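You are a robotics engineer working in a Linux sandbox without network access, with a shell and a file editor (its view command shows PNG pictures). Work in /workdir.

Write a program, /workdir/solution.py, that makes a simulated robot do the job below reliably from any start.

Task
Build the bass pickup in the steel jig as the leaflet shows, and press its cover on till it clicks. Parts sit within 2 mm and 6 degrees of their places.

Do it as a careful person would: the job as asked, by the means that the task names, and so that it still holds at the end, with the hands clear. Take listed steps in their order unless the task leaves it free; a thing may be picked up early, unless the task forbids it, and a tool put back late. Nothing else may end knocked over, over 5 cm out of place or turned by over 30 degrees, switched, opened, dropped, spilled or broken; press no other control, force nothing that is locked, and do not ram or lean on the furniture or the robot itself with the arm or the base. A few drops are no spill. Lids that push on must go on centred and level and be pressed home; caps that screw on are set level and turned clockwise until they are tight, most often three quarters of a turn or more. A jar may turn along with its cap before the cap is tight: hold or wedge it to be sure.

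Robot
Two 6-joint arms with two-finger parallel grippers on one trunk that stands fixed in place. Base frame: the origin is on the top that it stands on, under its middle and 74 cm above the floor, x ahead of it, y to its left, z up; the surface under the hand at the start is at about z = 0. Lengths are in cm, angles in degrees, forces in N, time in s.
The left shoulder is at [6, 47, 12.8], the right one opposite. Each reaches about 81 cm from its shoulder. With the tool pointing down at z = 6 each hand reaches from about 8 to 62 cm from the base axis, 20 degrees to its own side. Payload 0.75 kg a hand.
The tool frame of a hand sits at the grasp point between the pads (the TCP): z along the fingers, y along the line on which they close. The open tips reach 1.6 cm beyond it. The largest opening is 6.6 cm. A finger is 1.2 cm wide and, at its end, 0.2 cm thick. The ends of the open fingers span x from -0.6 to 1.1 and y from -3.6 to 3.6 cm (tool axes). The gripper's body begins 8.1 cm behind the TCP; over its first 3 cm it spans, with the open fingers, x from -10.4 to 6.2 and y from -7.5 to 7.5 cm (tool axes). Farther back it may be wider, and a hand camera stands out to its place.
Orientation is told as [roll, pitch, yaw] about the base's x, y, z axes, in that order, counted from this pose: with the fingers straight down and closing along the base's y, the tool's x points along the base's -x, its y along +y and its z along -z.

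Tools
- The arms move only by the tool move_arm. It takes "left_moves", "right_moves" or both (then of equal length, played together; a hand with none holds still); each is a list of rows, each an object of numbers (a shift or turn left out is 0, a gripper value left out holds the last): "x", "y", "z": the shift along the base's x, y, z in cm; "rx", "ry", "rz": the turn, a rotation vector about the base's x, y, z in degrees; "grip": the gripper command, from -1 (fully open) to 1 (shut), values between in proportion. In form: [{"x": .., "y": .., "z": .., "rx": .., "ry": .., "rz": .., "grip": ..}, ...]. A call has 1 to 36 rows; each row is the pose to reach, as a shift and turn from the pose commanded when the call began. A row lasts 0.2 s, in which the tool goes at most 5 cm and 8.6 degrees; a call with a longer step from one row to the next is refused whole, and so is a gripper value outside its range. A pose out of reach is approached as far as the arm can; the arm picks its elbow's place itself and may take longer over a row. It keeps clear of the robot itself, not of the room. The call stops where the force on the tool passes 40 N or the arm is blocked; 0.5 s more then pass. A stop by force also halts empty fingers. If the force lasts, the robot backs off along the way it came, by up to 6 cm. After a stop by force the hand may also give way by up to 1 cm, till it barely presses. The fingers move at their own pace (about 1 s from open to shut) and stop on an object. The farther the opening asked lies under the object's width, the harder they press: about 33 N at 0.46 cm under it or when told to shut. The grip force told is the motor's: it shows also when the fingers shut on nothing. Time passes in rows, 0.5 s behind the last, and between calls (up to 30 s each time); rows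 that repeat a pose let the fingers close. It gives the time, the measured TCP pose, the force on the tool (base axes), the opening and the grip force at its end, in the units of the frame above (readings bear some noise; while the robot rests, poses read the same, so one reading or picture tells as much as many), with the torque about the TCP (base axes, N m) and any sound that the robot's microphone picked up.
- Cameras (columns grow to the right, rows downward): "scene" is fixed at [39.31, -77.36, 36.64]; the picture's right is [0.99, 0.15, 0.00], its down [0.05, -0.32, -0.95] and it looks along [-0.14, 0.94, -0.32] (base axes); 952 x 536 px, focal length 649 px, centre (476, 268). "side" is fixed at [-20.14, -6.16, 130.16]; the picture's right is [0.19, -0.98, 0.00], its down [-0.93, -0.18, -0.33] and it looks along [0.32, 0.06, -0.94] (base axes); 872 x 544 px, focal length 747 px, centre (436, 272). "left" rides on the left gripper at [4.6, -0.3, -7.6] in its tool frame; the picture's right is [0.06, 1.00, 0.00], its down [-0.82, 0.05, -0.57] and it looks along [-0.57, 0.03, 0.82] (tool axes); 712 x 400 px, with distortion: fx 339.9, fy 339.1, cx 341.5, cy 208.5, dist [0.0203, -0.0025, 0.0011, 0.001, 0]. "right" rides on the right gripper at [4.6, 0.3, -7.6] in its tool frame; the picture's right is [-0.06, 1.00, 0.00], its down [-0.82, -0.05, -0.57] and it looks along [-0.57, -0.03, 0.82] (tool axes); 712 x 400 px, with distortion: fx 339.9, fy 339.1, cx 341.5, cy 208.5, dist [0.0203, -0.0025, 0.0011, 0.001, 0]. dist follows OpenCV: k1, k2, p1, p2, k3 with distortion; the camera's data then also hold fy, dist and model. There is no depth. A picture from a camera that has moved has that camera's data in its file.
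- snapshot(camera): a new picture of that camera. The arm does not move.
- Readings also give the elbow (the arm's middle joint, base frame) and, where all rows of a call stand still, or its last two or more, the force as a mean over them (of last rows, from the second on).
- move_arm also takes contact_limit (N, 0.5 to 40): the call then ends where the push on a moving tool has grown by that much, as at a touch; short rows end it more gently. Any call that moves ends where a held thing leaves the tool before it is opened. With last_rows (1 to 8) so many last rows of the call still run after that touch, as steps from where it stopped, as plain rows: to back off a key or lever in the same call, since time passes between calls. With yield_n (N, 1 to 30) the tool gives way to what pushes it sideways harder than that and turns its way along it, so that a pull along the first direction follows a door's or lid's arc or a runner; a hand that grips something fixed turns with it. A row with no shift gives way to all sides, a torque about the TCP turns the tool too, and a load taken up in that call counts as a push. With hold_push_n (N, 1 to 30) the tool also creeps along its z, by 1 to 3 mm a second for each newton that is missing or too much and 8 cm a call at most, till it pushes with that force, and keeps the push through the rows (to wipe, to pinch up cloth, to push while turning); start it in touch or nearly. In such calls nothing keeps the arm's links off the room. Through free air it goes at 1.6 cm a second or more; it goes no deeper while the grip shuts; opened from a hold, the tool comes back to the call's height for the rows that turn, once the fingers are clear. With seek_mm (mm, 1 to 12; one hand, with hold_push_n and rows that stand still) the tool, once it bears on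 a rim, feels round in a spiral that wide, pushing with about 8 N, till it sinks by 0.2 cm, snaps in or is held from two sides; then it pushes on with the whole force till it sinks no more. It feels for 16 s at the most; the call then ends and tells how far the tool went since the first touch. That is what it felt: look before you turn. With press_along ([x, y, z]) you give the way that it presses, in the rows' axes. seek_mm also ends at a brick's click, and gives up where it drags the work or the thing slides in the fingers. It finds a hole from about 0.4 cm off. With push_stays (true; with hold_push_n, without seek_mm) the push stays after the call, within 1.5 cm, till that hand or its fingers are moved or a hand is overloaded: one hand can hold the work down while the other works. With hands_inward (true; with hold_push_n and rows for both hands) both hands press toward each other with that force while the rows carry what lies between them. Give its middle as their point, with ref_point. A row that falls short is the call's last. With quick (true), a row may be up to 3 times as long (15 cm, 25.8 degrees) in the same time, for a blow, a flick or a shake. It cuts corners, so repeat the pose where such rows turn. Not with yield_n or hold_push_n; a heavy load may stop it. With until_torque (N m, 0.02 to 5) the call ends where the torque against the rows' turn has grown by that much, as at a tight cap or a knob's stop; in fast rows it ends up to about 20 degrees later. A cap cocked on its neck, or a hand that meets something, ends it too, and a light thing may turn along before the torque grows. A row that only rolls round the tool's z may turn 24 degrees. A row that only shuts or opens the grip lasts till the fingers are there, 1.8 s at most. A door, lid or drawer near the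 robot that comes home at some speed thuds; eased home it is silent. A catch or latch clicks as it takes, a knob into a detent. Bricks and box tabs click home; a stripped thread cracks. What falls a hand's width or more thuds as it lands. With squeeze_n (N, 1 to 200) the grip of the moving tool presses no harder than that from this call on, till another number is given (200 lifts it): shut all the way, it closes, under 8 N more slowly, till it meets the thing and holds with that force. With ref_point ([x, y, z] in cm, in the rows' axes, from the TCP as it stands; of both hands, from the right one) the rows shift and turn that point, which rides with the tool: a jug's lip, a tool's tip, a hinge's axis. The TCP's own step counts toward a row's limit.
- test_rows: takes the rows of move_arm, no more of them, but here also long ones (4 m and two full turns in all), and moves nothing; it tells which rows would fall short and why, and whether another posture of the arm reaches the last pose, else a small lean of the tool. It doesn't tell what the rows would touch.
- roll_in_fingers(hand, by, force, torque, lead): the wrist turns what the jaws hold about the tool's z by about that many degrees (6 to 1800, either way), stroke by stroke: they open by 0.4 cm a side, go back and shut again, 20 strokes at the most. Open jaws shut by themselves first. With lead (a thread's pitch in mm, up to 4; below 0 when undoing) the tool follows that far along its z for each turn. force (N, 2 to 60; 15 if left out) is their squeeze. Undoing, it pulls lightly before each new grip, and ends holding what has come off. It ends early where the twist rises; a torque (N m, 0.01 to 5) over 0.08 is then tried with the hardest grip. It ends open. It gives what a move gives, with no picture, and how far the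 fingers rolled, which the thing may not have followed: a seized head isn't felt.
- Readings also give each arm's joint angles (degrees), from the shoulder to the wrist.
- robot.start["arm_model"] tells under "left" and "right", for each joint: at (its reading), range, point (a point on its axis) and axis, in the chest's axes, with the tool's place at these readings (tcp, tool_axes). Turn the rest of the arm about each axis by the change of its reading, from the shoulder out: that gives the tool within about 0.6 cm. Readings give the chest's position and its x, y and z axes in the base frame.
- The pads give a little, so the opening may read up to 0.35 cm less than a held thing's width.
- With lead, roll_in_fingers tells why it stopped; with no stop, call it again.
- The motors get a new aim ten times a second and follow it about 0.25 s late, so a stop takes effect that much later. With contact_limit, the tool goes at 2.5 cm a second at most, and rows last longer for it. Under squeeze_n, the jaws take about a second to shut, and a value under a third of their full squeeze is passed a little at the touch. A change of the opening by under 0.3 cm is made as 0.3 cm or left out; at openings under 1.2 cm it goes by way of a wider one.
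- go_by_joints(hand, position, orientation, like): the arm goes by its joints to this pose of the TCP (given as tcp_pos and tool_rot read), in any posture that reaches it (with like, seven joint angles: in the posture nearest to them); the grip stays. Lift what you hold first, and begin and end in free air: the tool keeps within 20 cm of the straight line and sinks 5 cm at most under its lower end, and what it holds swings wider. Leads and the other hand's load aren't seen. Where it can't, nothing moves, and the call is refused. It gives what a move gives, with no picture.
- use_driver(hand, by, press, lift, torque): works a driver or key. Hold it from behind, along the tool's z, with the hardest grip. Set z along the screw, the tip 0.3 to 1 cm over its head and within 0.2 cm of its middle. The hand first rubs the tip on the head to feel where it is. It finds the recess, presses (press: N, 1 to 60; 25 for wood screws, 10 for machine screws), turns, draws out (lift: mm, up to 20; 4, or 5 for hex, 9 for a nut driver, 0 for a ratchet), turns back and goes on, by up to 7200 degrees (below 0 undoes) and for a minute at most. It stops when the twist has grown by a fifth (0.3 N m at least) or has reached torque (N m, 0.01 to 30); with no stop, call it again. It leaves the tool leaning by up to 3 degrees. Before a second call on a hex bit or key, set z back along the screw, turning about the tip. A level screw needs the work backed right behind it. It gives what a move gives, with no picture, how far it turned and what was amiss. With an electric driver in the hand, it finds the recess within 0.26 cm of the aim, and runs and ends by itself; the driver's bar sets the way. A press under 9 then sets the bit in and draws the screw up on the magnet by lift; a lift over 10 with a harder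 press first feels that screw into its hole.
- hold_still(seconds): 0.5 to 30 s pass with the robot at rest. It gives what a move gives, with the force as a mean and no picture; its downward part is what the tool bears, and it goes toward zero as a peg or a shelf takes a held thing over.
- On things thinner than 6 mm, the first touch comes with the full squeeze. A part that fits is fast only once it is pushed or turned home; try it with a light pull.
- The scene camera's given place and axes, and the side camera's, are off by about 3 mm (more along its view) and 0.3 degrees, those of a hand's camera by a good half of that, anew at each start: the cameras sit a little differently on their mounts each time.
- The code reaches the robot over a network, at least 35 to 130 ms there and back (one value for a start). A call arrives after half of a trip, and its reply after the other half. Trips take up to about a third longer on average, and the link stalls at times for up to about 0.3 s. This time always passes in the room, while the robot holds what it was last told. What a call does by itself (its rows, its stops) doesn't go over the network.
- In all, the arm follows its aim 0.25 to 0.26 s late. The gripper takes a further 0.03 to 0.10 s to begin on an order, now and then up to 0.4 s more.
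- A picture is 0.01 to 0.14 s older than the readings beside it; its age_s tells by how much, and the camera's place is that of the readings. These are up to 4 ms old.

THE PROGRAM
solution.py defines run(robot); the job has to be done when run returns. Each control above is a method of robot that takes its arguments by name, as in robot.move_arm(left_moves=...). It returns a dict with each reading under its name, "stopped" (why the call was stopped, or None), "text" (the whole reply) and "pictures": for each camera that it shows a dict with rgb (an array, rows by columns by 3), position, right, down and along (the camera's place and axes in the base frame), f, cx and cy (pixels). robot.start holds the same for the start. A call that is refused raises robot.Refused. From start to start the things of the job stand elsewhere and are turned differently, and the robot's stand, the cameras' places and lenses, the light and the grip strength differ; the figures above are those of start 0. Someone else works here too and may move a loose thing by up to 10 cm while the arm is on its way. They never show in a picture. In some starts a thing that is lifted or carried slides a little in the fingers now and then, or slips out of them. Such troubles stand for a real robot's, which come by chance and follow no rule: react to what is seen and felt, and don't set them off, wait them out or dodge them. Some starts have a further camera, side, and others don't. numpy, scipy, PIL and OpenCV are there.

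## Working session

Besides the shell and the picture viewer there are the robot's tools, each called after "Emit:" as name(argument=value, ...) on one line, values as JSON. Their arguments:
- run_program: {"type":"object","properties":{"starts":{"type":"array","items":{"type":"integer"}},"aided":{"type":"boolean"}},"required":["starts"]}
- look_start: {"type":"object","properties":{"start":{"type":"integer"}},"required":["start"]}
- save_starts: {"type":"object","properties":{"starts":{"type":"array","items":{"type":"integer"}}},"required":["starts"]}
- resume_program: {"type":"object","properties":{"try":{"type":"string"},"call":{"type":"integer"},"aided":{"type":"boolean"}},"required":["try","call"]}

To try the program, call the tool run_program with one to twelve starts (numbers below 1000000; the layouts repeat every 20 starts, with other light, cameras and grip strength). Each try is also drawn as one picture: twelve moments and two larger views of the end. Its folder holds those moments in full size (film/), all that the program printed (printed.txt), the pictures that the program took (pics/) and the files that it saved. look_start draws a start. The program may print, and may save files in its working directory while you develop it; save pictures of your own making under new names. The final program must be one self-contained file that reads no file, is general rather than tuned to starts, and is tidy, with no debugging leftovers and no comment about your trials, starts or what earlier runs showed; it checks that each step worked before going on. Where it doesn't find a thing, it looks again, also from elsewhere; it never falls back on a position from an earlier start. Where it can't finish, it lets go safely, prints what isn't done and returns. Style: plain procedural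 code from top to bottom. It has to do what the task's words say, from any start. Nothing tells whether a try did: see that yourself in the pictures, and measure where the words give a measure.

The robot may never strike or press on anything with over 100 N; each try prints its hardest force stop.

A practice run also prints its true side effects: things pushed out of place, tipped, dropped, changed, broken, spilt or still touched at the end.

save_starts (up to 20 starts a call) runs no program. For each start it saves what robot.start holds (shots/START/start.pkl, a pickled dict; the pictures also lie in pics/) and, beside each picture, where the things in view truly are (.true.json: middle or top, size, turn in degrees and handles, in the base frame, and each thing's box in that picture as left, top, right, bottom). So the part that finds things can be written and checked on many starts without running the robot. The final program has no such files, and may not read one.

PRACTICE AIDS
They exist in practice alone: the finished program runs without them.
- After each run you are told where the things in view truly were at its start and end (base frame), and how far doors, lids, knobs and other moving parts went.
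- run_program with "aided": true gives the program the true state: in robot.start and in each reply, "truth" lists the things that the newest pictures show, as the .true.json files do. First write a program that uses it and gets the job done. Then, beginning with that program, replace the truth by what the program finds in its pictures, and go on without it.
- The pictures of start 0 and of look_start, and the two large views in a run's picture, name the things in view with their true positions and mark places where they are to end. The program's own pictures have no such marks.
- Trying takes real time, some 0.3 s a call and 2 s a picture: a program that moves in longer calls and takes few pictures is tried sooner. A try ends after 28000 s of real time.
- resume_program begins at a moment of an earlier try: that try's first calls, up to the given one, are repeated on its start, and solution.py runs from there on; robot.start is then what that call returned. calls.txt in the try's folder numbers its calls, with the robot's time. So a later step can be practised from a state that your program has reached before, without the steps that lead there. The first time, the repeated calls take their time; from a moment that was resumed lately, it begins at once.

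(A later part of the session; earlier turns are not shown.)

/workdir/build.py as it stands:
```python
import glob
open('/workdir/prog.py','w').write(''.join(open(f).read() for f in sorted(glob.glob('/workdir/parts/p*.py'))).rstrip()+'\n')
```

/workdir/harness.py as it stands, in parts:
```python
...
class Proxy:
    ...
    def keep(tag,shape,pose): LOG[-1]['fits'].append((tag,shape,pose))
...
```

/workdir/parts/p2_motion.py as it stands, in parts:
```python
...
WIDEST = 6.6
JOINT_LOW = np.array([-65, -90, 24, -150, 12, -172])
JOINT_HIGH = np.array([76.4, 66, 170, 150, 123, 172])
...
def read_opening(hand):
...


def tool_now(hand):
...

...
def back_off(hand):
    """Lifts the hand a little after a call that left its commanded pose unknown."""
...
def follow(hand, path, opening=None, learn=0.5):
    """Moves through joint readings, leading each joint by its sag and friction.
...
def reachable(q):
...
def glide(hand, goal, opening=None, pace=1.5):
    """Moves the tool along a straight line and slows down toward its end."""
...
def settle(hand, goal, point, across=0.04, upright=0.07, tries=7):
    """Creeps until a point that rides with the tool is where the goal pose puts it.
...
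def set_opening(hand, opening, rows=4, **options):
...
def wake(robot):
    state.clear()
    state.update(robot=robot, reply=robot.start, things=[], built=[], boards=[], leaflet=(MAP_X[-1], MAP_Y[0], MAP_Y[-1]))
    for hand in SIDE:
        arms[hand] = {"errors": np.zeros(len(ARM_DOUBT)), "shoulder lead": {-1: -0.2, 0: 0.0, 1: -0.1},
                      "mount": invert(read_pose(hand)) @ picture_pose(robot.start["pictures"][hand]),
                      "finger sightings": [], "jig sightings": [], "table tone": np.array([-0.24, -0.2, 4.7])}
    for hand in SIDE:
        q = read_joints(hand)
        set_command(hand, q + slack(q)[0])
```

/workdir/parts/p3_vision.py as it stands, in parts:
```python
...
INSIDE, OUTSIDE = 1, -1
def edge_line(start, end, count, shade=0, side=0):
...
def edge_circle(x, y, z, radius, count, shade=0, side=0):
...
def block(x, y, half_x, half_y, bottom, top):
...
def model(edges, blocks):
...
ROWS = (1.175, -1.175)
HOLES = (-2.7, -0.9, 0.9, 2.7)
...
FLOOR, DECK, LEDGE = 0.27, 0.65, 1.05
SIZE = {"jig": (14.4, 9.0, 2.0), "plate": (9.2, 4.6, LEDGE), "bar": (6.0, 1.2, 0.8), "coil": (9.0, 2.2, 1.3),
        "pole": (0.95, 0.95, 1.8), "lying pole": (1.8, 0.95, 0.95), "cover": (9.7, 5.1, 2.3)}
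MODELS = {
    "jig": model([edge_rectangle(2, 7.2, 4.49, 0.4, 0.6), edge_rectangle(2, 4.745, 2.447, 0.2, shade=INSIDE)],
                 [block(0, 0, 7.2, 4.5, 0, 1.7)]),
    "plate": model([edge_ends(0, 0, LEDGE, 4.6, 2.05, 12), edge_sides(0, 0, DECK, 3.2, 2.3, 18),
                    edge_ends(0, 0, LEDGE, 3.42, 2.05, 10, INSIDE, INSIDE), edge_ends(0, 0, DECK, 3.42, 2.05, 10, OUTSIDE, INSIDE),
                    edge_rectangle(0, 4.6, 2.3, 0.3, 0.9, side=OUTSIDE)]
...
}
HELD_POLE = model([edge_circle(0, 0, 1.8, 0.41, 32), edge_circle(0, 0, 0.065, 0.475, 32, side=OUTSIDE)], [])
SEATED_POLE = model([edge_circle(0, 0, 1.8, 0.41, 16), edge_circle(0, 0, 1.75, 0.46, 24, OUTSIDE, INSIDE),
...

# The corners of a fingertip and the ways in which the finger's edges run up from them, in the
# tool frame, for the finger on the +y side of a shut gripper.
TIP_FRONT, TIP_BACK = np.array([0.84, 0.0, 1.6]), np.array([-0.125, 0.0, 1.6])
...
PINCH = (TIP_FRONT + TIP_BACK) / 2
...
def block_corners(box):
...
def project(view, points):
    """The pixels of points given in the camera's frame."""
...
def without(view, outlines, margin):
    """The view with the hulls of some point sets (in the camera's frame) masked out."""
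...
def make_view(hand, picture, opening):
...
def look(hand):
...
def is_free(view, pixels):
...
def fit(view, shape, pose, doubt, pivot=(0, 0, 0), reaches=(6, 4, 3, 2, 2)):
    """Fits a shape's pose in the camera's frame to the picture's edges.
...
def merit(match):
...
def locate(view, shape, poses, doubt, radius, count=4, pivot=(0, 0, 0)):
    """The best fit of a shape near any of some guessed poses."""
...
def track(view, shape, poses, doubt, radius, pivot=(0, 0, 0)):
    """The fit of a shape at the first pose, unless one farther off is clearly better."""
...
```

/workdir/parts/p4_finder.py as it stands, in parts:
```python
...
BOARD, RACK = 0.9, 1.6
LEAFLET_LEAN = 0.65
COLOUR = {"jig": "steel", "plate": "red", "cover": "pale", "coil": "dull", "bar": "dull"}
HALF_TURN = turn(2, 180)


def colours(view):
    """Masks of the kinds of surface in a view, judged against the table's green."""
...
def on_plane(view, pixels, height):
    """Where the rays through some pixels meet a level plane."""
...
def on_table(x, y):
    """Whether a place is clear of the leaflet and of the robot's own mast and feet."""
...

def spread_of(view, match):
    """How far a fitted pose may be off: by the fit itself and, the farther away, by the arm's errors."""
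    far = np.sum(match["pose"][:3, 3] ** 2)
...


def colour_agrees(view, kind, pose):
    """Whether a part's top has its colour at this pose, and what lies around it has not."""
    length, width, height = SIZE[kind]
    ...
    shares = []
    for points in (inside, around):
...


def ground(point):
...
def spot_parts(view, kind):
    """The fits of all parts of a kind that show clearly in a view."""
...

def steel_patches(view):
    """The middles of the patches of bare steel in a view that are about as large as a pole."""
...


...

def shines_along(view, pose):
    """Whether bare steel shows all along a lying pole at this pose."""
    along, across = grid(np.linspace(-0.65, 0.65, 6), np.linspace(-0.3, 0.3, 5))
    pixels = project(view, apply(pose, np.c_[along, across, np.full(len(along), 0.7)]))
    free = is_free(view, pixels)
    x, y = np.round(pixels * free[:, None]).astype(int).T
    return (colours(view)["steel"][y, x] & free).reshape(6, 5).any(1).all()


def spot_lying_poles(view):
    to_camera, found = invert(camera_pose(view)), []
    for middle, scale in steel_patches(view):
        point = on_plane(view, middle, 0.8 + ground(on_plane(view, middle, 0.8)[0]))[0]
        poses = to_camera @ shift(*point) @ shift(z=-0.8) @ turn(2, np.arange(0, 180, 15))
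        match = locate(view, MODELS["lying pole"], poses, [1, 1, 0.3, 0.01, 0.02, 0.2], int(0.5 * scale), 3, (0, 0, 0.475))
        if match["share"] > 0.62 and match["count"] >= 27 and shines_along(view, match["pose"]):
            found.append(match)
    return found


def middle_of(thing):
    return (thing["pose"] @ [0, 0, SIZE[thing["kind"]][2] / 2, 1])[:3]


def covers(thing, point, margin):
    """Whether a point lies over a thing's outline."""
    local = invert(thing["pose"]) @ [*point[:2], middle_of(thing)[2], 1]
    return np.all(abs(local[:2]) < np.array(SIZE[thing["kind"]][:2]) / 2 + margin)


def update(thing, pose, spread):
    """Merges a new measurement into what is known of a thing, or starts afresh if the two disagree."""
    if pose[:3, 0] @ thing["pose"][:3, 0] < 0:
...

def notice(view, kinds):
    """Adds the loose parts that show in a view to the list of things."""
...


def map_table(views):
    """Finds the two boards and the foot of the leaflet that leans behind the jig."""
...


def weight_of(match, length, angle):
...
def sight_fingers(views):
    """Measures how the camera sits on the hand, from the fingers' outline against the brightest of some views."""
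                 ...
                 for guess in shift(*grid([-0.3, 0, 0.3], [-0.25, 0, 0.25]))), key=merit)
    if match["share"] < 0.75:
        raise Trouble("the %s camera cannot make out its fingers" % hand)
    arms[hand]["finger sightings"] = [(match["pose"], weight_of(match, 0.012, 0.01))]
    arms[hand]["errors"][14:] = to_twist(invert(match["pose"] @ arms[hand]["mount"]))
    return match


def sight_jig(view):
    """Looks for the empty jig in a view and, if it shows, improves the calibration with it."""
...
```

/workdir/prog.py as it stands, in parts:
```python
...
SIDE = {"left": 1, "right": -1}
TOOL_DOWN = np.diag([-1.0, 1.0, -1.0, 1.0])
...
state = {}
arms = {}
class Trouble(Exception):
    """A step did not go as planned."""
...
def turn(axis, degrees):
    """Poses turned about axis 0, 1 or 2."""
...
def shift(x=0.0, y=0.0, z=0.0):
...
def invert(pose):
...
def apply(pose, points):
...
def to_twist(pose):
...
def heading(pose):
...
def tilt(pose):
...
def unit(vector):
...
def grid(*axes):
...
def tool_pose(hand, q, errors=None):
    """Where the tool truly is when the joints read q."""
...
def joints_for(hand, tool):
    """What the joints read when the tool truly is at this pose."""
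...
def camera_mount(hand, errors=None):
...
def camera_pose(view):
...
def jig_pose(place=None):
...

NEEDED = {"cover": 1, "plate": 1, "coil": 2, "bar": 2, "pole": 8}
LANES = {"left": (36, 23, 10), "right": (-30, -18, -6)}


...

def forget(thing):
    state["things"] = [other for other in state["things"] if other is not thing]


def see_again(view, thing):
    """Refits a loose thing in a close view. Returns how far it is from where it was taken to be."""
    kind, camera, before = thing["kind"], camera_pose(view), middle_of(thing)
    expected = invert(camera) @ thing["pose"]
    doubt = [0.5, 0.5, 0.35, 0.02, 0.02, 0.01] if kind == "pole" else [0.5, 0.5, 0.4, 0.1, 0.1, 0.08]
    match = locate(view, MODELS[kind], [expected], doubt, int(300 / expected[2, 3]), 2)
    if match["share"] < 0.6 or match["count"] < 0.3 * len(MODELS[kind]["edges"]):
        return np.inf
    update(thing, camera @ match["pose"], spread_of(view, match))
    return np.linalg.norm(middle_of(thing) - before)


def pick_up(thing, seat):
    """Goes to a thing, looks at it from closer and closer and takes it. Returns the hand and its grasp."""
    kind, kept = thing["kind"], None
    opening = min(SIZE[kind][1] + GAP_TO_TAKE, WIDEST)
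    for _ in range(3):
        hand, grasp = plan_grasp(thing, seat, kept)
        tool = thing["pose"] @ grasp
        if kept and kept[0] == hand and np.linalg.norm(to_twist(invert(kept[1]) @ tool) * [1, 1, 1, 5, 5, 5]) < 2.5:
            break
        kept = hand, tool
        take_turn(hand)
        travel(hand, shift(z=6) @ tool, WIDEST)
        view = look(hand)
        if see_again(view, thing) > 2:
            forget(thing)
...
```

View /workdir/tmp/v.png

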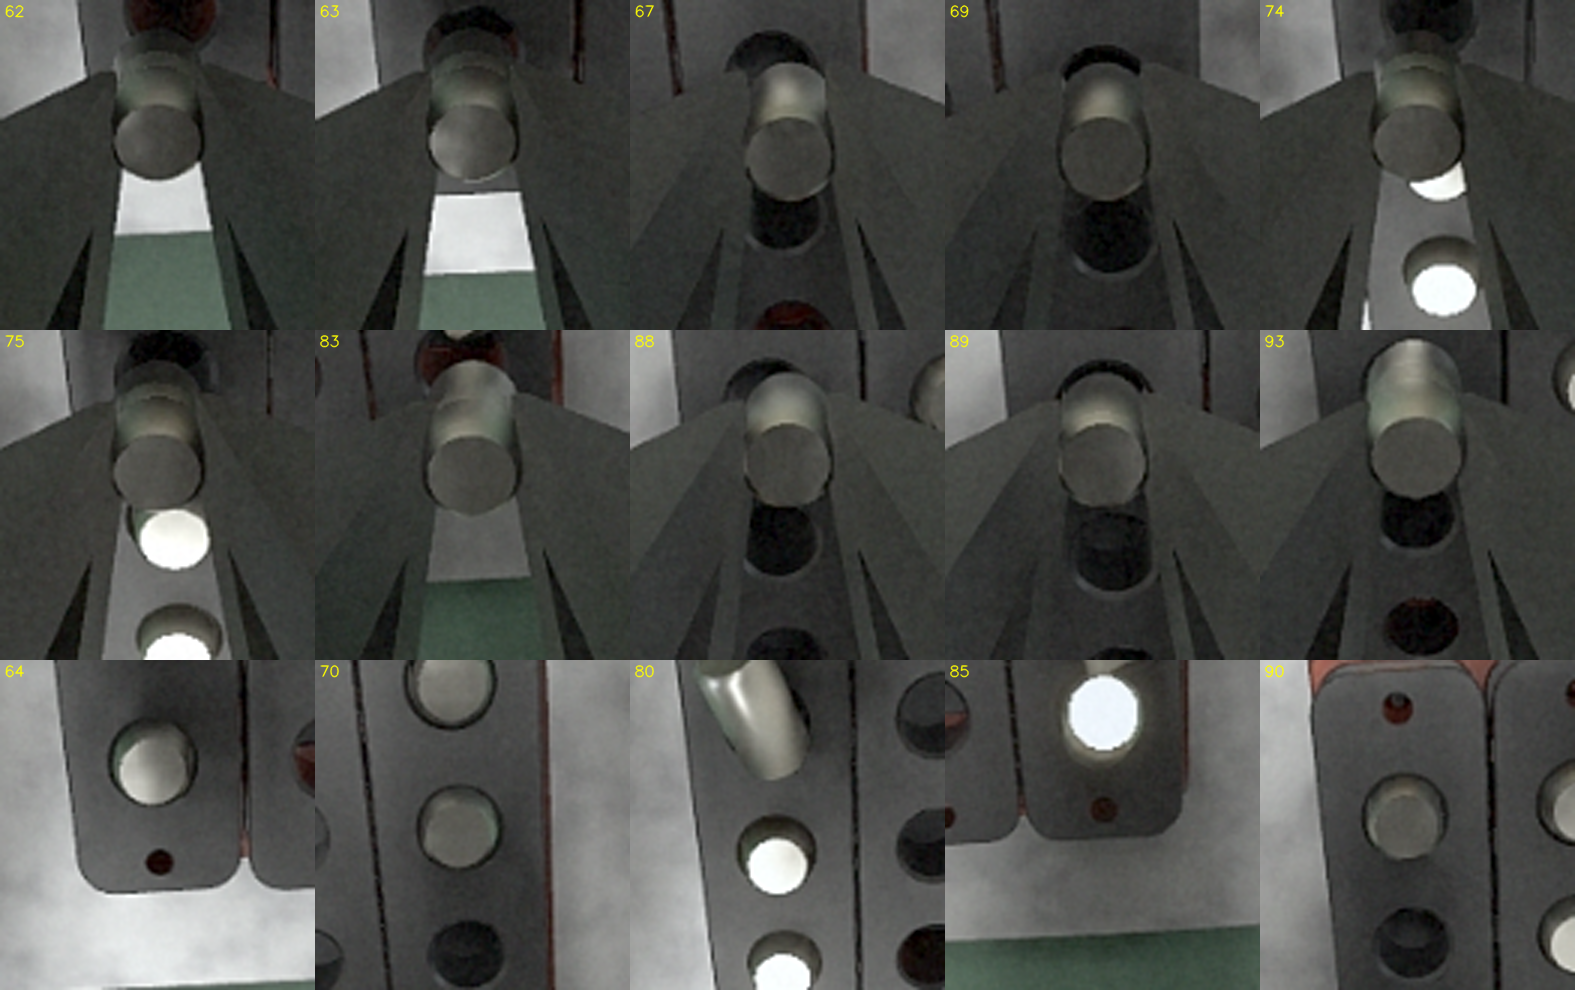

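```bash
cd /workdir; cp -r parts parts_old; python3 - <<'E'
def sub(p,old,new):
    s=open(p).read();assert s.count(old)==1,(old,s.count(old));open(p,'w').write(s.replace(old,new))
def between(p,a,b,new):
    s=open(p).read();i=s.index(a);j=s.index(b,i) if b else len(s);open(p,'w').write(s[:i]+new+s[j:])
p='parts/p3_vision.py'
between(p,'HELD_POLE =','# The corners of a fingertip','''POLE_TOP = model([edge_circle(0, 0, 1.8, 0.41, 32, side=OUTSIDE), edge_circle(0, 0, 1.735, 0.475, 32, side=INSIDE)], [])
HELD_POLE = model([POLE_TOP["edges"], edge_circle(0, 0, 0.065, 0.475, 40, side=OUTSIDE)]
                  + [edge_line([0, y, 0.15], [0, y, 0.9], 4) for y in (-0.475, 0.475)], [])

''')
p='parts/p4_finder.py'
between(p,'def spread_of','def colour_agrees','''def spread_of(view, kind, match):
    """How far a fitted pose may be off: by the fit itself and, the farther away, by the arm's errors."""
    eye = invert(match["pose"])[:3, 3]
    spread = np.linalg.inv(match["knowledge"]) + np.diag([0.02 + 0.0003 * eye @ eye] * 3 + [0.0001 * eye @ eye] * 3) ** 2
    if "pole" in kind:
        sight = unit(eye - [0, 0, SIZE[kind][2]])
        spread[:3, :3] += 0.4 * np.outer(sight, sight)
    return spread


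''')
sub(p,'''        if match["share"] > 0.62 and match["count"] > 0.35 * len(MODELS[kind]["edges"]) \\''','''        if match["share"] > (0.72 if kind == "bar" else 0.62) and match["count"] > 0.35 * len(MODELS[kind]["edges"]) \\''')
between(p,'def steel_patches','def middle_of','''def shines_along(view, pose):
    """Whether bare steel shows along a lying pole at this pose."""
    along, across = grid(np.linspace(-0.65, 0.65, 6), np.linspace(-0.3, 0.3, 5))
    pixels = project(view, apply(pose, np.c_[along, across, np.full(len(along), 0.7)]))
    free = is_free(view, pixels)
    x, y = np.round(pixels * free[:, None]).astype(int).T
    return (colours(view)["steel"][y, x] & free).reshape(6, 5).any(1).sum() >= 4


def spot_poles(view):
    """The kinds and fits of the poles in a view: small patches of bare steel that are end faces or flanks."""
    to_camera, found = invert(camera_pose(view)), []
    mask = cv2.morphologyEx(colours(view)["steel"] * view["free"], cv2.MORPH_OPEN, np.ones((3, 3)))
    _, _, stats, middles = cv2.connectedComponentsWithStats(mask)
    for area, middle in zip(stats[1:, 4], middles[1:]):
        standing, lying = (to_camera @ shift(*on_plane(view, middle, ground(on_plane(view, middle, z + 0.45)[0]) + z)[0])
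                           @ shift(z=-z) for z in (1.8, 0.8))
        scale = view["focal"][0] / max(standing[2, 3] - 1.5, 3)
        if scale < 7 or not 0.15 < area / scale ** 2 < 2.5:
            continue
        match = locate(view, MODELS["pole"], [standing], [1, 1, 0.35, 0.02, 0.02, 0.01], int(0.7 * scale), 2)
        if match["share"] > 0.7 and match["count"] >= 18:
            found.append(("pole", match))
            continue
        match = locate(view, MODELS["lying pole"], lying @ turn(2, np.arange(0, 180, 15)),
                       [1, 1, 0.3, 0.01, 0.02, 0.2], int(0.5 * scale), 3, (0, 0, 0.475))
        if match["share"] > 0.66 and match["count"] >= 27 and shines_along(view, match["pose"]):
            found.append(("lying pole", match))
    return found


''')
between(p,'def notice','def map_table','''def forget(thing):
    state["things"] = [other for other in state["things"] if other is not thing]


def missing(kind):
    return NEEDED[kind] - sum(built == kind for built, _ in state["built"])


def notice(views, kinds=NEEDED):
    """Adds the loose parts that show in some views to the list of things."""
    jig = {"kind": "jig", "pose": jig_pose()}
    for view, sought in ((view, sought) for sought in kinds if missing(sought) for view in views):
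        for kind, match in spot_poles(view) if sought == "pole" else [(sought, match) for match in spot_parts(view, sought)]:
            new = {"kind": kind, "pose": camera_pose(view) @ match["pose"], "spread": spread_of(view, kind, match),
                   "merit": merit(match)}
            middle = middle_of(new)
            if not -0.8 < middle[2] - SIZE[kind][2] / 2 < 2.6 or not on_table(*middle[:2]) or covers(jig, middle, 0.5) \\
                    or any(covers(thing, middle, 0) for thing in state["things"]
                           if sought not in thing["kind"] and SIZE[thing["kind"]][0] > SIZE[kind][0]):
                continue
            old = next((thing for thing in state["things"] if sought in thing["kind"] and covers(thing, middle, 0.6)), None)
            if old is None or (old["kind"], kind) == ("lying pole", "pole"):
                forget(old)
                state["things"].append(new)
            elif old["kind"] == kind and new["merit"] > 0.8 * old["merit"]:
                update(old, new["pose"], new["spread"])
                old["merit"] = max(old["merit"], new["merit"])


''')
sub(p,'''HALF_TURN = turn(2, 180)
''','''NEEDED = {"cover": 1, "plate": 1, "coil": 2, "bar": 2, "pole": 8}
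HALF_TURN = turn(2, 180)
''')
sub(p,'''    if match["share"] < 0.75:
        raise Trouble("the %s camera cannot make out its fingers" % hand)
    arms[hand]["finger sightings"] = [(match["pose"], weight_of(match, 0.012, 0.01))]
    arms[hand]["errors"][14:] = to_twist(invert(match["pose"] @ arms[hand]["mount"]))
    return match
''','''    if match["share"] > 0.75:
        arms[hand]["finger sightings"] = [(match["pose"], weight_of(match, 0.012, 0.01))]
        arms[hand]["errors"][14:] = to_twist(invert(match["pose"] @ arms[hand]["mount"]))
''')
sub('parts/p2_motion.py','things=[], built=[], boards=[], leaflet','things=[], built=[], boards=[], offset=np.eye(4),\n                 leaflet')
E
cat > parts/p5_planning.py <<'E'
# ---------------------------------------------------------------- planning

GRIP_DEPTH = {"plate": 0.45, "bar": 0.42, "coil": 0.4, "pole": 0.55, "lying pole": 0.72, "cover": 0.9}
GRIP_SPOTS = {"plate": {-4.0: 0, 4.0: 0.5}, "bar": {0.0: 0}, "coil": {-1.0: 0, 0.5: 0.2, -2.5: 0.5, 2.5: 0.9},
              "pole": {0.0: 0}, "lying pole": {0.0: 0, -0.3: 0.3, 0.3: 0.3}, "cover": {-3.2: 0, -1.0: 1.0, 1.0: 1.2, 3.2: 1.2}}
GAP_TO_TAKE, GAP_TO_LET_GO = 1.1, 0.5
STANDING_PITCH = 36
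POCKET_FLOOR = 1.75


def seat_of(kind, number):
    """Where a part belongs, in the jig's frame, given how the base plate was seen to sit."""
    x, y, z = {"plate": (0, 0, 0), "bar": (0, ROWS[number % 2], FLOOR), "coil": (0, ROWS[number % 2], LEDGE),
               "pole": (HOLES[number % 4], ROWS[number // 4], LEDGE), "cover": (0, 0, 0.25)}[kind]
    return state["offset"] @ shift(x, y, POCKET_FLOOR + z)


def gripper_points(opening):
    """Points on the fingers, and on the rest of the gripper, in the tool frame."""
    up, across, outer, side = grid([0, 0.4, 0.8, 1.3, 2, 3, 4.5], [0, 0.5, 1], [0, 1], [1, -1])
    fingers = np.c_[(1 - across) * (TIP_BACK[0] - 0.42 * up) + across * (TIP_FRONT[0] + 0.2 * up),
                    side * (opening / 2 + outer * (0.22 + 0.42 * up)), 1.6 - up]
    corners = ((2.9, opening / 2 + 3.2, -4), (-2.5, opening / 2 + 3.2, -4), (3, 7.5, -8.1), (-4.3, 7.5, -8.1),
               (-7, 5, -8.6), (-10.5, 4, -9.1), (-11.4, 4, -11.8), (5.3, 2.5, -7.4), (6.2, 2.5, -8.7))
    return fingers, np.array([(x, y, z) for x, half, z in corners for y in np.linspace(-half, half, int(half) + 1)])


def obstacles(skip=None):
    """Everything on the table but one thing, as poses with boxes."""
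    boxes = [(pose, block(0, 0, *half, -1, BOARD)) for pose, half in state["boards"]]
    if "jig" in state:
        boxes.append((jig_pose(), block(0, 0, 7.2, 4.5, -1, 2)))
    posed = [(thing["kind"], thing["pose"]) for thing in state["things"] if thing is not skip]
    for kind, pose in posed + [(kind, jig_pose() @ seat_of(kind, number)) for kind, number in state["built"]]:
        boxes += [(pose, box) for box in MODELS[kind]["blocks"]]
    return boxes


def before_leaflet(points):
    return (state["leaflet"][0] + LEAFLET_LEAN * points[..., 2] - points[..., 0]) / np.hypot(1, LEAFLET_LEAN)


def room_at(points, skip=None, reach=2):
    """How far points are from the things on the table, as far as that is within reach."""
    beside = np.maximum(state["leaflet"][1] - points[..., 1], points[..., 1] - state["leaflet"][2])
    room = np.minimum(np.maximum(before_leaflet(points), beside) - 0.5, np.hypot(points[..., 0], points[..., 1]) - 5.5)
    low, high = points.reshape(-1, 3).min(0), points.reshape(-1, 3).max(0)
    for pose, box in obstacles(skip):
        corners = apply(pose, block_corners(np.array(box)))
        if np.all(corners.min(0) < high + reach) and np.all(corners.max(0) > low - reach):
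            local = apply(invert(pose), points)
            room = np.minimum(room, np.maximum(box[:3] - local, local - box[3:]).max(-1))
    return room


def room_around(tools, opening, skip=None):
    """How much free room the gripper has at each of some poses."""
    fingers, rest = gripper_points(opening)
    points = apply(tools, np.vstack([fingers, rest]))
    room = np.minimum(points[..., 2], room_at(points, skip))
    return np.minimum(room[..., :len(fingers)].min(-1), room[..., len(fingers):].min(-1) - 0.7)


def posture_cost(hand, tools):
    """Grows as the joints near their limits at a pose or just above it, and is endless beyond them."""
    cost = 0
    for lift in (0, 2.5):
        q = joints_for(hand, shift(z=lift) @ tools)
        room = np.minimum(q - JOINT_LOW, JOINT_HIGH - q) / [2.5, 8, 28, 20, 8, 10]
        cost = cost + np.where(room.min(-1) > 0, (np.clip(1 - room, 0, 1) ** 2).sum(-1), np.inf)
    return cost


def crowding_cost(room):
    return np.where(room > 0.06, np.clip(1 - room / 0.7, 0, 1) ** 2 * 2, np.inf)


def spins(kind):
    return np.arange(0, 360, 15 if kind == "pole" else 180)


def grasp_pose(kind, spin, spot, pitch, roll):
    """The tool's pose in the frame of the part that it pinches."""
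    height = SIZE[kind][2] - GRIP_DEPTH[kind] + 0.35 * abs(np.sin(np.radians(pitch)))
    return turn(2, spin) @ shift(spot, 0, height) @ turn(0, roll) @ turn(1, pitch) @ TOOL_DOWN @ shift(*-PINCH)


def plan_placing(hand, kind, grasp, seat):
    """The cost of the best way to bring a held part to its seat, and the turn of the part about the seat for it."""
    spin, lean = grid(spins(kind), [0] if kind == "pole" else [0, 2.5, 5])
    level = shift(*-seat[:3, 3]) @ seat
    turns = invert(level) @ turn(1, lean) @ level @ turn(2, spin)
    tools = seat @ turns @ grasp
    room = room_around(shift(z=0.7) @ tools, SIZE[kind][1] + GAP_TO_LET_GO)
    cost = posture_cost(hand, tools) + 0.3 * crowding_cost(room) + (lean / 3.5) ** 2
    if kind == "pole":
        cost += 0.4 * (tools[:, :3, 1] @ seat[:3, 0]) ** 2
    return cost.min(), turns[cost.argmin()]


def plan_grasp(thing, seat, keep=None):
    """The best hand, grasp and opening for taking a thing to its seat. A kept plan is left only for a much better one."""
    kind, plans = thing["kind"], []
    spots, pitches = GRIP_SPOTS[kind], np.arange(-32, 33, 8)
    if kind == "lying pole":
        pitches = np.array([-24, -12, 0, 12, 24, STANDING_PITCH])
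    spin, spot, pitch, roll = grid(spins(kind), list(spots), pitches, [0] if "pole" in kind else [0, -5, 5, -10, 10])
    grasps = grasp_pose(kind, spin, spot, pitch, roll)
    tools = thing["pose"] @ grasps
    cost = np.array([spots[at] for at in spot]) + ((pitch - (8 if kind == "pole" else 2)) / 26) ** 2 + (roll / 6) ** 2
    if kind == "lying pole":
        cost = np.where(pitch == STANDING_PITCH, np.where(spot == 0, -1.5, np.inf), cost)
    openings = np.minimum(SIZE[kind][1] + np.array([GAP_TO_TAKE, 0.6, 0]), WIDEST)
    wide, narrow, shut = (room_around(tools, opening, thing) for opening in openings)
    crowding = np.array([crowding_cost(np.minimum(wide, shut)), crowding_cost(np.minimum(narrow, shut)) + 1.5])
    for hand in SIDE:
        total = cost + crowding.min(0) + posture_cost(hand, tools)
        for at, angle in zip(*grid(list(spots), pitches)):
            chosen = (spot == at) & (pitch == angle)
            if kind != "lying pole" and np.isfinite(total[chosen]).any():
                total[chosen] += plan_placing(hand, kind, grasp_pose(kind, 0, at, angle, 0), seat)[0]
        total += 0.4 * (hand != state.get("working", hand)) + 0.5 * (tools[:, 1, 3] * SIDE[hand] < -20)
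        if keep and keep[0] == hand:
            total -= 0.8 * np.exp(-(np.linalg.norm(to_twist(invert(keep[1]) @ tools)[:, 3:], axis=1) / 0.25) ** 2)
        best = total.argmin()
        plans.append((total[best], hand, grasps[best], openings[crowding[:, best].argmin()]))
    cost, *plan = min(plans, key=lambda plan: plan[0])
    if not np.isfinite(cost):
        raise Trouble("neither hand can take the %s where it lies" % kind)
    return plan


def clear_place(hand, kind, grasps):
    """The best pose on the bare table for a part that is to be held there in each of some ways."""
    x, y, yaw = grid(np.arange(9, 50, 2.0), np.arange(-40, 44, 2.0), np.arange(0, 360, 30))
    poses, here = shift(x, y) @ turn(2, yaw), tool_now(hand)
    room = room_at(poses[:, :3, 3], reach=99) - SIZE[kind][0] / 2
    cost = (np.where(on_table(x, y) & (room > 1.2) & (y * SIDE[hand] > -18), np.clip(1 - room / 4, 0, 1), np.inf)
            + np.hypot(x - here[0, 3], y - here[1, 3]) / 30 + sum(posture_cost(hand, poses @ grasp) for grasp in grasps))
    best = np.argsort(cost)[:1500]
    cost = cost[best] + sum(crowding_cost(room_around(shift(z=0.3) @ poses[best] @ grasp, SIZE[kind][1] + GAP_TO_TAKE) - 0.3)
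                            for grasp in grasps)
    if not np.isfinite(cost.min()):
        raise Trouble("there is no room to put the %s down" % kind)
    return poses[best[cost.argmin()]]


def raised(tools, points):
    """The poses lifted until the gripper and its load pass over the table's things and clear of the leaflet."""
    tops = [apply(pose, block_corners(np.array(box)))[:, 2].max() for pose, box in obstacles()]
    points = apply(tools, points)
    lift = np.maximum(max(tops + [3.4]) + 1 - points[..., 2],
                      (1.2 - before_leaflet(points)) * np.hypot(1, LEAFLET_LEAN) / LEAFLET_LEAN)
    return shift(z=np.clip(lift.max(-1), 0, 22)) @ tools


def within_limits(q):
    return np.clip(q, JOINT_LOW, JOINT_HIGH)


def travel(hand, goal, opening=None, load=None):
    """Lifts the tool, takes it across by its joints and lowers it to a pose."""
    points = np.vstack(gripper_points(max(opening or 0, read_opening(hand))) + (() if load is None else (load,)))
    start = tool_now(hand)
    ends = within_limits(joints_for(hand, raised(np.array([start, goal]), points)))
    length = np.linalg.norm(to_twist(invert(start) @ goal)[:3])
    count = int(max(length / 3.8, abs(ends[1] - ends[0]).max() / 6)) + 2
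    across = raised(tool_pose(hand, np.linspace(*ends, count + 1)), points)
    rise, sink = ([shift(*(high - low)[:3, 3] * share) @ low for share in (0.15, 0.5, 0.85) if high[2, 3] > low[2, 3] + 0.5]
                  for low, high in ((start, across[0]), (goal, across[-1])))
    follow(hand, within_limits(joints_for(hand, np.array(rise + list(across) + sink[::-1] + [goal]))), opening, learn=0.3)


def viewpoint(x, y, z, pitch, yaw=0):
    return shift(x, y, z) @ turn(2, yaw) @ turn(1, pitch) @ TOOL_DOWN


def park(hand):
    travel(hand, viewpoint(20, 41 * SIDE[hand], 22, 20))


def take_turn(hand):
    """Makes room for one hand by parking the other."""
    if state.get("working", hand) != hand:
        park(state["working"])
    state["working"] = hand


E
cat > parts/p6_survey.py <<'E'
# ---------------------------------------------------------------- looking around

LANES = {"left": (36, 23, 10), "right": (-30, -18, -6)}


def sweep(hand, rows, aside=0):
    """Takes pictures of one side of the table from some rows of viewpoints."""
    take_turn(hand)
    views, lanes = [], LANES[hand]
    for x in rows:
        for y in lanes:
            travel(hand, viewpoint(x, y + aside * SIDE[hand], 20, 30 if x < 20 else 25), WIDEST)
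            views.append(look(hand))
        lanes = lanes[::-1]
    return views


def study_jig(hand):
    """Looks at the jig from several sides, which tells the errors of this arm."""
    take_turn(hand)
    views = []
    pitch, back, aside = grid([-20, -5, 10, 25], [-2, 0, 2], [-4, 0, 4])
    for yaw, height, liked in ((0, 13, 25), (90, 9, 10), (130, 12, -5), (-90, 9, -5), (-45, 11, 10)):
        tools = shift(*state["jig"][:2]) @ turn(2, yaw * SIDE[hand]) @ viewpoint(back + 2 - 0.14 * pitch, aside, height, pitch)
        cost = (posture_cost(hand, tools) + ((pitch - liked) / 25) ** 2 + (back / 4) ** 2 + (aside / 5) ** 2
                + np.where(room_around(tools, WIDEST) > 2.5, 0, np.inf))
        if np.isfinite(cost.min()):
            travel(hand, tools[cost.argmin()], WIDEST)
            views.append(look(hand))
            sight_jig(views[-1])
    if len(arms[hand]["jig sightings"]) < 2 or not arms[hand]["finger sightings"]:
        raise Trouble("the %s camera cannot make out the jig and its own fingers" % hand)


def survey():
    """Finds the jig, calibrates both arms on it and maps the table."""
    for hand in SIDE:
        first = make_view(hand, state["robot"].start["pictures"][hand], read_opening(hand))
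        park(hand)
        sight_fingers([first, look(hand)])
    views = []
    for aside in (0, -6):
        for hand in SIDE:
            views += sweep(hand, (14 - aside, 30), aside)
            sight_fingers(views[-6:])
            for view in views[-6:]:
                sight_jig(view)
        if "jig" in state:
            break
    else:
        raise Trouble("the jig is nowhere to be seen")
    map_table(views)
    for hand in ("right", "left"):
        take_turn(hand)
        if state["leaflet"][0] > 44:
            views += sweep(hand, (min(state["leaflet"][0] - 8, 46),))
        study_jig(hand)
    map_table(views)
    notice(views)


def look_at(x, y, height, hand=None):
    """Looks down on a place from as nearly over it as a hand gets."""
    pitch, yaw, back, aside = grid([25, 10, -5], [0, -35, 35], [0, -4, -8, 4], [0, -4, 4])
    tools = shift(x + back, y + aside) @ turn(2, yaw) @ viewpoint(-0.45 * (25 - pitch) - 2, 0, height, pitch)
    cost = (((25 - pitch) / 25) ** 2 + (yaw / 70) ** 2 + (back / 5) ** 2 + (aside / 5) ** 2
            + np.where(room_around(tools, WIDEST) > 2, 0, np.inf))
    costs = {hand: cost + posture_cost(hand, tools) + 1.5 * (hand != state["working"])
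             + np.where(tools[:, 1, 3] * SIDE[hand] > -22, 0, np.inf) for hand in ([hand] if hand else SIDE)}
    hand = min(costs, key=lambda hand: costs[hand].min())
    if not np.isfinite(costs[hand].min()):
        return []
    take_turn(hand)
    travel(hand, tools[costs[hand].argmin()], WIDEST)
    return [look(hand)]


def look_about(point):
    """Looks for things that have come to lie near a place."""
    notice([view for aside in (-6, 6) for view in look_at(point[0], point[1] + aside, 16)])


def search(kind, attempt):
    """Looks over the table again, from new places, until another part of this kind shows."""
    def count():
        return sum(kind in thing["kind"] for thing in state["things"])

    known, side = count(), -1 if kind in ("pole", "cover") else 1
    rows = np.arange(12 + 4 * (attempt % 3), min(state["leaflet"][0] + 3, 56), 12)
    for lane in (1, 2, 3, 0, -1, -2, -3):
        for x in rows:
            notice(look_at(x, state["jig"][1] + side * (11 * lane + 4 * (attempt % 3 - 1)), 15))
            if count() > known:
                return
        rows = rows[::-1]


E
cat > parts/p7_build.py <<'E'
# ---------------------------------------------------------------- taking and putting down

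def outline(kind, pose):
    return apply(pose, block_corners(np.array(block(0, 0, SIZE[kind][0] / 2, SIZE[kind][1] / 2, 0, SIZE[kind][2]))))


def holds(hand, kind):
    return -0.45 < read_opening(hand) - SIZE[kind][1] < 0.3


def turned_about(pose, pivot, axis, angles):
    return pose @ shift(*pivot) @ turn(axis, np.array(angles)) @ shift(*-np.array(pivot))


def see_again(view, thing):
    """Refits a loose thing in a close view. Returns how far it is from where it was taken to be."""
    kind, camera, before = thing["kind"], camera_pose(view), middle_of(thing)
    top = (0, 0, 0.475 if kind == "lying pole" else SIZE[kind][2])
    poses = turned_about(invert(camera) @ thing["pose"], top, 0, (0, -15, 15, -30, 30) if kind == "coil" else (0,))
    lean = thing.get("lean", {"bar": 0.02, "pole": 0.02, "lying pole": 0.02}.get(kind, 0.1))
    match = locate(view, MODELS[kind], poses, [0.5, 0.5, 0.35, lean, lean, 0.01 if kind == "pole" else 0.08],
                   int(300 / poses[0][2, 3]), 2 * len(poses), top)
    if match["share"] < 0.55 or match["count"] < 0.3 * len(MODELS[kind]["edges"]):
        return np.inf
    update(thing, camera @ match["pose"], spread_of(view, kind, match))
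    return np.linalg.norm(middle_of(thing) - before)


def rest_on_level(thing):
    """A pole's height is hard to see, but it rests either on the table or on a board."""
    height, spread = thing["pose"][2, 3], thing["spread"]
    if "pole" in thing["kind"] and height < BOARD + 0.6:
        gain = spread[:3, 2] / (spread[2, 2] + 0.1 ** 2)
        thing["pose"] = thing["pose"] @ shift(*gain * ((BOARD if height > BOARD / 2 else 0) - height))


def approach(thing, seat):
    """Goes to a thing and looks at it from closer and closer. Returns the hand, grasp and opening for it."""
    kept = None
    for _ in range(4):
        hand, grasp, opening = plan_grasp(thing, seat, kept)
        tool = thing["pose"] @ grasp
        if kept and kept[0] == hand and np.linalg.norm(to_twist(invert(kept[1]) @ tool) * [1, 1, 1, 5, 5, 5]) < 2.5:
            glide(hand, thing["pose"] @ shift(z=1.8) @ grasp, max(opening, 3.4))
            change = see_again(look(hand), thing)
            if change < 0.4:
                rest_on_level(thing)
                return plan_grasp(thing, seat, kept) if room_around(tool, opening, thing) < 0 else (hand, grasp, opening)
        else:
            take_turn(hand)
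            travel(hand, shift(z=6) @ tool, WIDEST)
            view = look(hand)
            change = see_again(view, thing)
            if change < 2:
                notice([view])
        if change > 2:
            break
        kept = hand, tool
    forget(thing)
    look_about(middle_of(thing))
    raise Trouble("the %s is not where it was" % thing["kind"])


def pick_up(thing, seat):
    """Takes a thing. What is held is noted as the hand, the kind of part and the tool's pose in its frame."""
    kind = thing["kind"]
    hand, grasp, opening = approach(thing, seat)
    set_opening(hand, opening, 2)
    glide(hand, thing["pose"] @ shift(z=0.7) @ grasp)
    glide(hand, thing["pose"] @ grasp, pace=0.5)
    settle(hand, thing["pose"] @ grasp, PINCH, 0.09, 0.1, 3)
    reached = invert(thing["pose"]) @ tool_now(hand)
    reached = reached @ shift(y=(invert(reached) @ grasp)[1, 3])
    forget(thing)
    state["held"] = hand, kind, turn(2, np.degrees(np.arctan2(grasp[0, 1], grasp[1, 1]))) @ reached
    set_opening(hand, 0)
    if not holds(hand, kind):
        raise Trouble("the fingers missed the %s" % kind)


def let_go(gap):
    hand, kind, _ = state.pop("held")
    set_opening(hand, min(SIZE[kind][1] + gap, WIDEST))
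    glide(hand, shift(z=3.5) @ tool_now(hand))


def put_down(*later_grasps):
    """Sets what is held on a clear patch of the table."""
    hand, kind, grasp = state["held"]
    place = clear_place(hand, kind, (grasp, *later_grasps))
    travel(hand, shift(z=1.2) @ place @ grasp, load=outline(kind, invert(grasp)))
    glide(hand, shift(z=-0.05) @ place @ grasp, pace=0.35)
    settle(hand, place @ grasp, invert(grasp)[:3, 3], 0.3, 0.12, 2)
    if not holds(hand, kind):
        raise Trouble("the %s slipped out of the fingers" % kind)
    let_go(0.8)
    state["things"].append({"kind": kind, "pose": place, "spread": np.diag([0.4, 0.4, 0.1, 0.02, 0.02, 0.1]) ** 2, "merit": 1})


def stand_up():
    """Stands a pole that was taken lying. If the hand could not lean far enough for that, lays it where it can."""
    hand, kind, grasp = state["held"]
    if tilt(grasp @ TOOL_DOWN) > STANDING_PITCH - 6:
        state["held"] = hand, "pole", shift(z=0.9) @ turn(1, -90) @ shift(z=-0.475) @ grasp
        put_down()
    else:
        put_down(grasp_pose(kind, 0, 0, STANDING_PITCH, 0))


def choose(kind, seat):
    """The surest loose part of this kind that a hand can take."""
    for attempt in range(4):
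        known = [thing for thing in state["things"] if kind in thing["kind"]]
        for thing in sorted(known, key=lambda thing: (thing["kind"] != kind, -thing["merit"])):
            try:
                plan_grasp(thing, seat)
                return thing
            except Trouble as trouble:
                print(trouble)
        if attempt < 3:
            search(kind, attempt)
    return None


def free_hand():
    """After some trouble: puts down what is still held, or looks for what was lost."""
    if "held" in state:
        hand, kind, _ = state["held"]
        if holds(hand, kind):
            put_down()
        else:
            place = tool_now(hand)[:3, 3]
            let_go(GAP_TO_TAKE)
            look_about(place)


# ---------------------------------------------------------------- building

ENTRY = {"plate": 0.25, "bar": 0.38, "coil": 0.75, "pole": 1.3, "cover": 2.1}
ORDER = ("plate", "bar", "coil", "pole", "cover")


def moved_model(shape, pose):
    edges = shape["edges"]
    corners = [apply(pose, block_corners(box)) for box in shape["blocks"]]
    return model([np.c_[apply(pose, edges[:, :3]), edges[:, 3:6] @ pose[:3, :3].T, edges[:, 6:]]],
                 [[*points.min(0), *points.max(0)] for points in corners])


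def work_model(jig=True, parts=True):
    """The edges of the jig, of the parts built into it, or of both."""
    shapes = [MODELS["jig"]] + [moved_model(MODELS[kind], seat_of(kind, number)) for kind, number in state["built"]]
    edges = np.vstack([shape["edges"] for shape in shapes[0 if jig else 1:None if parts else 1]])
    return model([edges[edges[:, 2] > 1.95]], np.vstack([shape["blocks"] for shape in shapes]))


def see_work(view, kind, pose):
    """The work's pose in the camera's frame, leaving out a part whose pose there is given."""
    view, expected = without(view, [outline(kind, pose)], 5), invert(camera_pose(view)) @ jig_pose()
    match = track(view, work_model(), [expected], [0.2, 0.2, 0.1, 0.006, 0.006, 0.01], 14)
    if match["share"] < 0.35 or match["count"] < 15:
        raise Trouble("the work in the jig cannot be made out")
    if state["built"]:
        close = fit(view, work_model(jig=False), match["pose"], [0.05, 0.05, 0.02, 0.002, 0.002, 0.008], reaches=(3, 2, 2))
        if close["count"] > 20 and close["share"] > 0.5:
            return close["pose"]
    return match["pose"]


def see_held(view):
    """Measures anew how the held part sits in the fingers."""
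    hand, kind, grasp = state["held"]
    pinch, mount = apply(grasp, [PINCH])[0], camera_mount(hand)
    if kind == "pole":
        shape, pitches, doubt = HELD_POLE, (0, -10, 10, -20, 20, -32, 32), [0.2, 0.03, 0.12, 0.02, 0.06, 0.005]
    else:
        shape, pitches, doubt = MODELS[kind], (0, -7, 7, -14, 14), [0.25, 0.05, 0.15, 0.05, 0.06, 0.03]
    match = track(view, shape, turned_about(invert(grasp @ mount), pinch, 1, pitches), doubt, 20, pinch)
    if match["share"] < 0.5:
        raise Trouble("the %s cannot be made out in the fingers" % kind)
    state["held"] = hand, kind, invert(mount @ match["pose"])


def pole_has_shifted(view):
    hand, _, grasp = state["held"]
    expected, top = invert(grasp @ camera_mount(hand)), (0, 0, 1.8)
    match = fit(view, POLE_TOP, expected, [0.1, 0.03, 0.03, 0.01, 0.01, 0.005], top, (4, 3, 2))
    return match["share"] < 0.4 or np.linalg.norm(apply(match["pose"], [top]) - apply(expected, [top])) > 0.1


def take_aim(seat, measure):
    """Looks at the held part and its seat. Returns the work's pose and the part's miss, sideways and upward."""
    hand, kind, _ = state["held"]
    view = look(hand)
    if not holds(hand, kind):
        raise Trouble("the %s slipped out of the fingers" % kind)
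    if measure:
        see_held(view)
    part = invert(state["held"][2] @ camera_mount(hand))
    work = see_work(view, kind, part)
    miss = to_twist(invert(work @ seat) @ part)
    sideways = np.hypot(*miss[:2]) + abs(miss[5]) * (SIZE[kind][0] - 1) / 2
    return camera_pose(view) @ work, np.inf if not measure and pole_has_shifted(view) else sideways, miss[2]


def release_height(seat):
    """How far over its seat the held part is when the opening fingers just have room."""
    _, kind, grasp = state["held"]
    lifts = np.arange(0, 0.9, 0.04)
    free = room_around(shift(z=lifts) @ jig_pose() @ seat @ grasp, SIZE[kind][1] + GAP_TO_LET_GO) > 0.1
    return lifts[np.argmax(free)] if free.any() else lifts[-1]


def first_stop(seat):
    """The tool's pose for a first look: over the seat or, for a pole, with the jig's bright steel behind it."""
    hand, kind, grasp = state["held"]
    part = shift(z=ENTRY[kind] + 1.2) @ seat
    if kind == "pole":
        middle, eye = part[:3, 3] + [0, 0, 0.9], (part @ grasp @ camera_mount(hand))[:3, 3]
        behind = eye + (middle - eye) * (eye[2] - 2) / (eye[2] - middle[2])
        aside = shift(y=np.sign(seat[1, 3]) * 3.5 - behind[1]) @ part
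        if reachable(joints_for(hand, jig_pose() @ aside @ grasp)):
            part = aside
    return jig_pose() @ part @ grasp


def insert(seat):
    """Lines the held part up by what the camera shows, lowers it into its seat and lets go."""
    hand, kind, grasp = state["held"]
    entry, measure = ENTRY[kind], kind != "pole"
    seat = seat @ plan_placing(hand, kind, grasp, jig_pose() @ seat)[1]
    travel(hand, first_stop(seat), load=outline(kind, invert(grasp)))
    for attempt in range(6):
        work, sideways, height = take_aim(seat, True)
        for step in range(5):
            if sideways == np.inf or (sideways < 0.05 + 0.01 * step and height < entry + 0.4):
                break
            grasp = state["held"][2]
            hover = shift(z=entry + 0.2) @ work @ seat @ grasp
            if sideways > 0.3 or abs(height - entry - 0.2) > 0.3:
                glide(hand, hover, pace=0.6)
            settle(hand, hover, invert(grasp)[:3, 3], upright=0.12, tries=5)
            work, sideways, height = take_aim(seat, measure)
        if sideways < 0.12:
            lift = release_height(seat)
            glide(hand, shift(z=max(lift, entry - 0.55)) @ work @ seat @ state["held"][2], pace=0.3)
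            work, sideways, height = take_aim(seat, measure)
            if (height < entry - 0.27 and sideways < 0.22) or \
                    (lift > entry - 0.45 and height < entry + 0.1 and sideways < 0.09 + 0.01 * attempt):
                if height > lift + 0.2 and height < entry - 0.27:
                    glide(hand, shift(z=lift - height) @ tool_now(hand), pace=0.35)
                let_go(GAP_TO_LET_GO)
                return
        glide(hand, shift(z=max(entry + 0.7 - height, 0.3)) @ tool_now(hand), pace=0.6)
        if kind == "pole":
            glide(hand, first_stop(seat))
    raise Trouble("the %s does not go into its seat" % kind)


def see_seated(view, kind, seat):
    """The pose of a part at or near its seat, in the seat's frame, or None if it does not show there."""
    work = see_work(view, kind, invert(camera_pose(view)) @ jig_pose() @ seat)
    top = (0, 0, SIZE[kind][2])
    shape = model([MODELS[kind]["edges"]], np.vstack([MODELS[kind]["blocks"], moved_model(work_model(), invert(seat))["blocks"]]))
    if kind == "pole":
        match = fit(view, shape, work @ seat, [0.02, 0.02, 0.3, 0.01, 0.01, 0.01], top, (3, 2, 2))
        if match["share"] < 0.6:
            poses = work @ seat @ shift(z=np.array([0.6, 1.2]))
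            match = locate(view, shape, poses, [0.5, 0.5, 0.3, 0.15, 0.15, 0.01], 30, 4, top)
    else:
        match = track(view, shape, [work @ seat], [0.3, 0.3, 0.3, 0.06, 0.06, 0.06], 20, top)
    return invert(work @ seat) @ match["pose"] if match["share"] > 0.55 else None


def sits_well(kind, error):
    """Whether every end of a part is close to where it belongs."""
    ends = np.array([[x * SIZE[kind][0] / 2, y * SIZE[kind][1] / 2, SIZE[kind][2]] for x, y in ((1, 0), (-1, 0), (0, 1), (0, -1))])
    miss = apply(error, ends) - ends
    return abs(miss[:, :2]).max() < 0.2 and miss[:, 2].max() < {"cover": 0.6, "pole": 0.3}.get(kind, 0.2)


def measure_offset(view):
    """Measures how the built parts sit in the play of the jig's pocket."""
    jig = track(view, work_model(parts=False), [invert(camera_pose(view)) @ jig_pose()], [0.2, 0.2, 0.1, 0.006, 0.006, 0.01], 14)
    parts = fit(view, work_model(jig=False), jig["pose"], [0.1, 0.1, 0.01, 0.001, 0.001, 0.02], reaches=(4, 3, 2, 2))
    if min(jig["share"], parts["share"]) > 0.55:
        change = invert(jig["pose"]) @ parts["pose"]
        state["offset"] = shift(*change[:2, 3]) @ turn(2, heading(change)) @ state["offset"]


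def inspect(kind, number):
    """Checks the part that was just let go. One that sits badly is listed as a loose thing again."""
    hand, seat = state["working"], seat_of(kind, number)
    set_opening(hand, WIDEST)
    view = look(hand)
    error = see_seated(view, kind, seat)
    if error is None:
        look_about(jig_pose()[:3, 3])
        raise Trouble("the %s is not in its seat" % kind)
    if not sits_well(kind, error):
        state["things"].append({"kind": kind, "pose": jig_pose() @ seat @ error, "merit": 2, "lean": 0.1,
                                "spread": np.diag([0.2, 0.2, 0.2, 0.1, 0.1, 0.05]) ** 2})
        raise Trouble("the %s sits badly" % kind)
    if kind == "plate":
        state["offset"] = shift(*error[:2, 3]) @ turn(2, heading(error))
    state["built"].append((kind, number))
    measure_offset(view)


def fit_part(kind, number):
    """Takes a loose part of this kind and puts it in its seat. Returns whether that worked."""
    for _ in range(12):
        seat = seat_of(kind, number)
        try:
            free_hand()
            thing = choose(kind, jig_pose() @ seat)
            if thing is None:
                return False
            pick_up(thing, jig_pose() @ seat)
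            if thing["kind"] == "lying pole":
                stand_up()
            else:
                insert(seat)
                inspect(kind, number)
                return True
        except Trouble as trouble:
            print(trouble)
    return False


def press_cover():
    """Presses on the middle of the cover with the shut fingertips. Returns whether it clicked."""
    seat = seat_of("cover", 0)
    spin, pitch = grid([0, 180, 90, 270], [0, -8, 8, -16, 16, -24, 24])
    presses = shift(z=SIZE["cover"][2]) @ turn(2, spin) @ turn(1, pitch) @ TOOL_DOWN @ shift(*-PINCH)
    tools = jig_pose() @ seat @ presses
    cost = (pitch / 12) ** 2 + 0.5 * (spin % 180 > 0) + crowding_cost(room_around(shift(z=1) @ tools, 0))
    costs = {hand: cost + posture_cost(hand, tools) + 0.4 * (hand != state["working"]) for hand in SIDE}
    hand = min(costs, key=lambda hand: costs[hand].min())
    best = costs[hand].argmin()
    take_turn(hand)
    for force in (14, 22, 30):
        travel(hand, shift(z=3) @ tools[best], WIDEST)
        view = look(hand)
        cover = track(view, MODELS["cover"], [invert(camera_pose(view)) @ jig_pose() @ seat], [0.3, 0.3, 0.3, 0.03, 0.03, 0.03], 20)
        set_opening(hand, 0)
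        glide(hand, shift(z=0.1) @ camera_pose(view) @ cover["pose"] @ presses[best], pace=0.6)
        state["reply"] = state["robot"].move_arm(**{hand + "_moves": [{}] * 20}, hold_push_n=force)
        clicked = "click" in state["reply"]["text"].lower()
        back_off(hand)
        if clicked:
            return True
    return False


def run(robot):
    wake(robot)
    steps = [(kind, number) for kind in ORDER for number in range(NEEDED[kind])]
    try:
        survey()
        if all(fit_part(kind, number) for kind, number in steps) and press_cover():
            print("The pickup is built and its cover has clicked home.")
        else:
            print("Not done:", ", ".join("%s %d" % (kind, number + 1) for kind, number in steps[len(state["built"]):]) or "the click")
        free_hand()
    except Trouble as trouble:
        print("Not done:", trouble)
    park(state["working"])
E
python3 build.py; python3 -c "import prog"; grep -n "leaflet" parts/p[1-4]*.py | head -20
```

```text
parts/p2_motion.py:159:                 leaflet=(MAP_X[-1], MAP_Y[0], MAP_Y[-1]))
parts/p4_finder.py:51:    """Whether a place is clear of the leaflet and of the robot's own mast and feet."""
parts/p4_finder.py:52:    foot, right, left = state["leaflet"]
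parts/p4_finder.py:218:    """Finds the two boards and the foot of the leaflet that leans behind the jig."""
parts/p4_finder.py:226:        state["leaflet"] = MAP_X[rows[0]] - CELL, edge.min() - 0.5, edge.max() + 0.5
parts/p4_finder.py:228:    wood = ((planes > 0.5).sum(0) > 0.4 * (planes != 0).sum(0)) & (MAP_X < state["leaflet"][0])[:, None]
```

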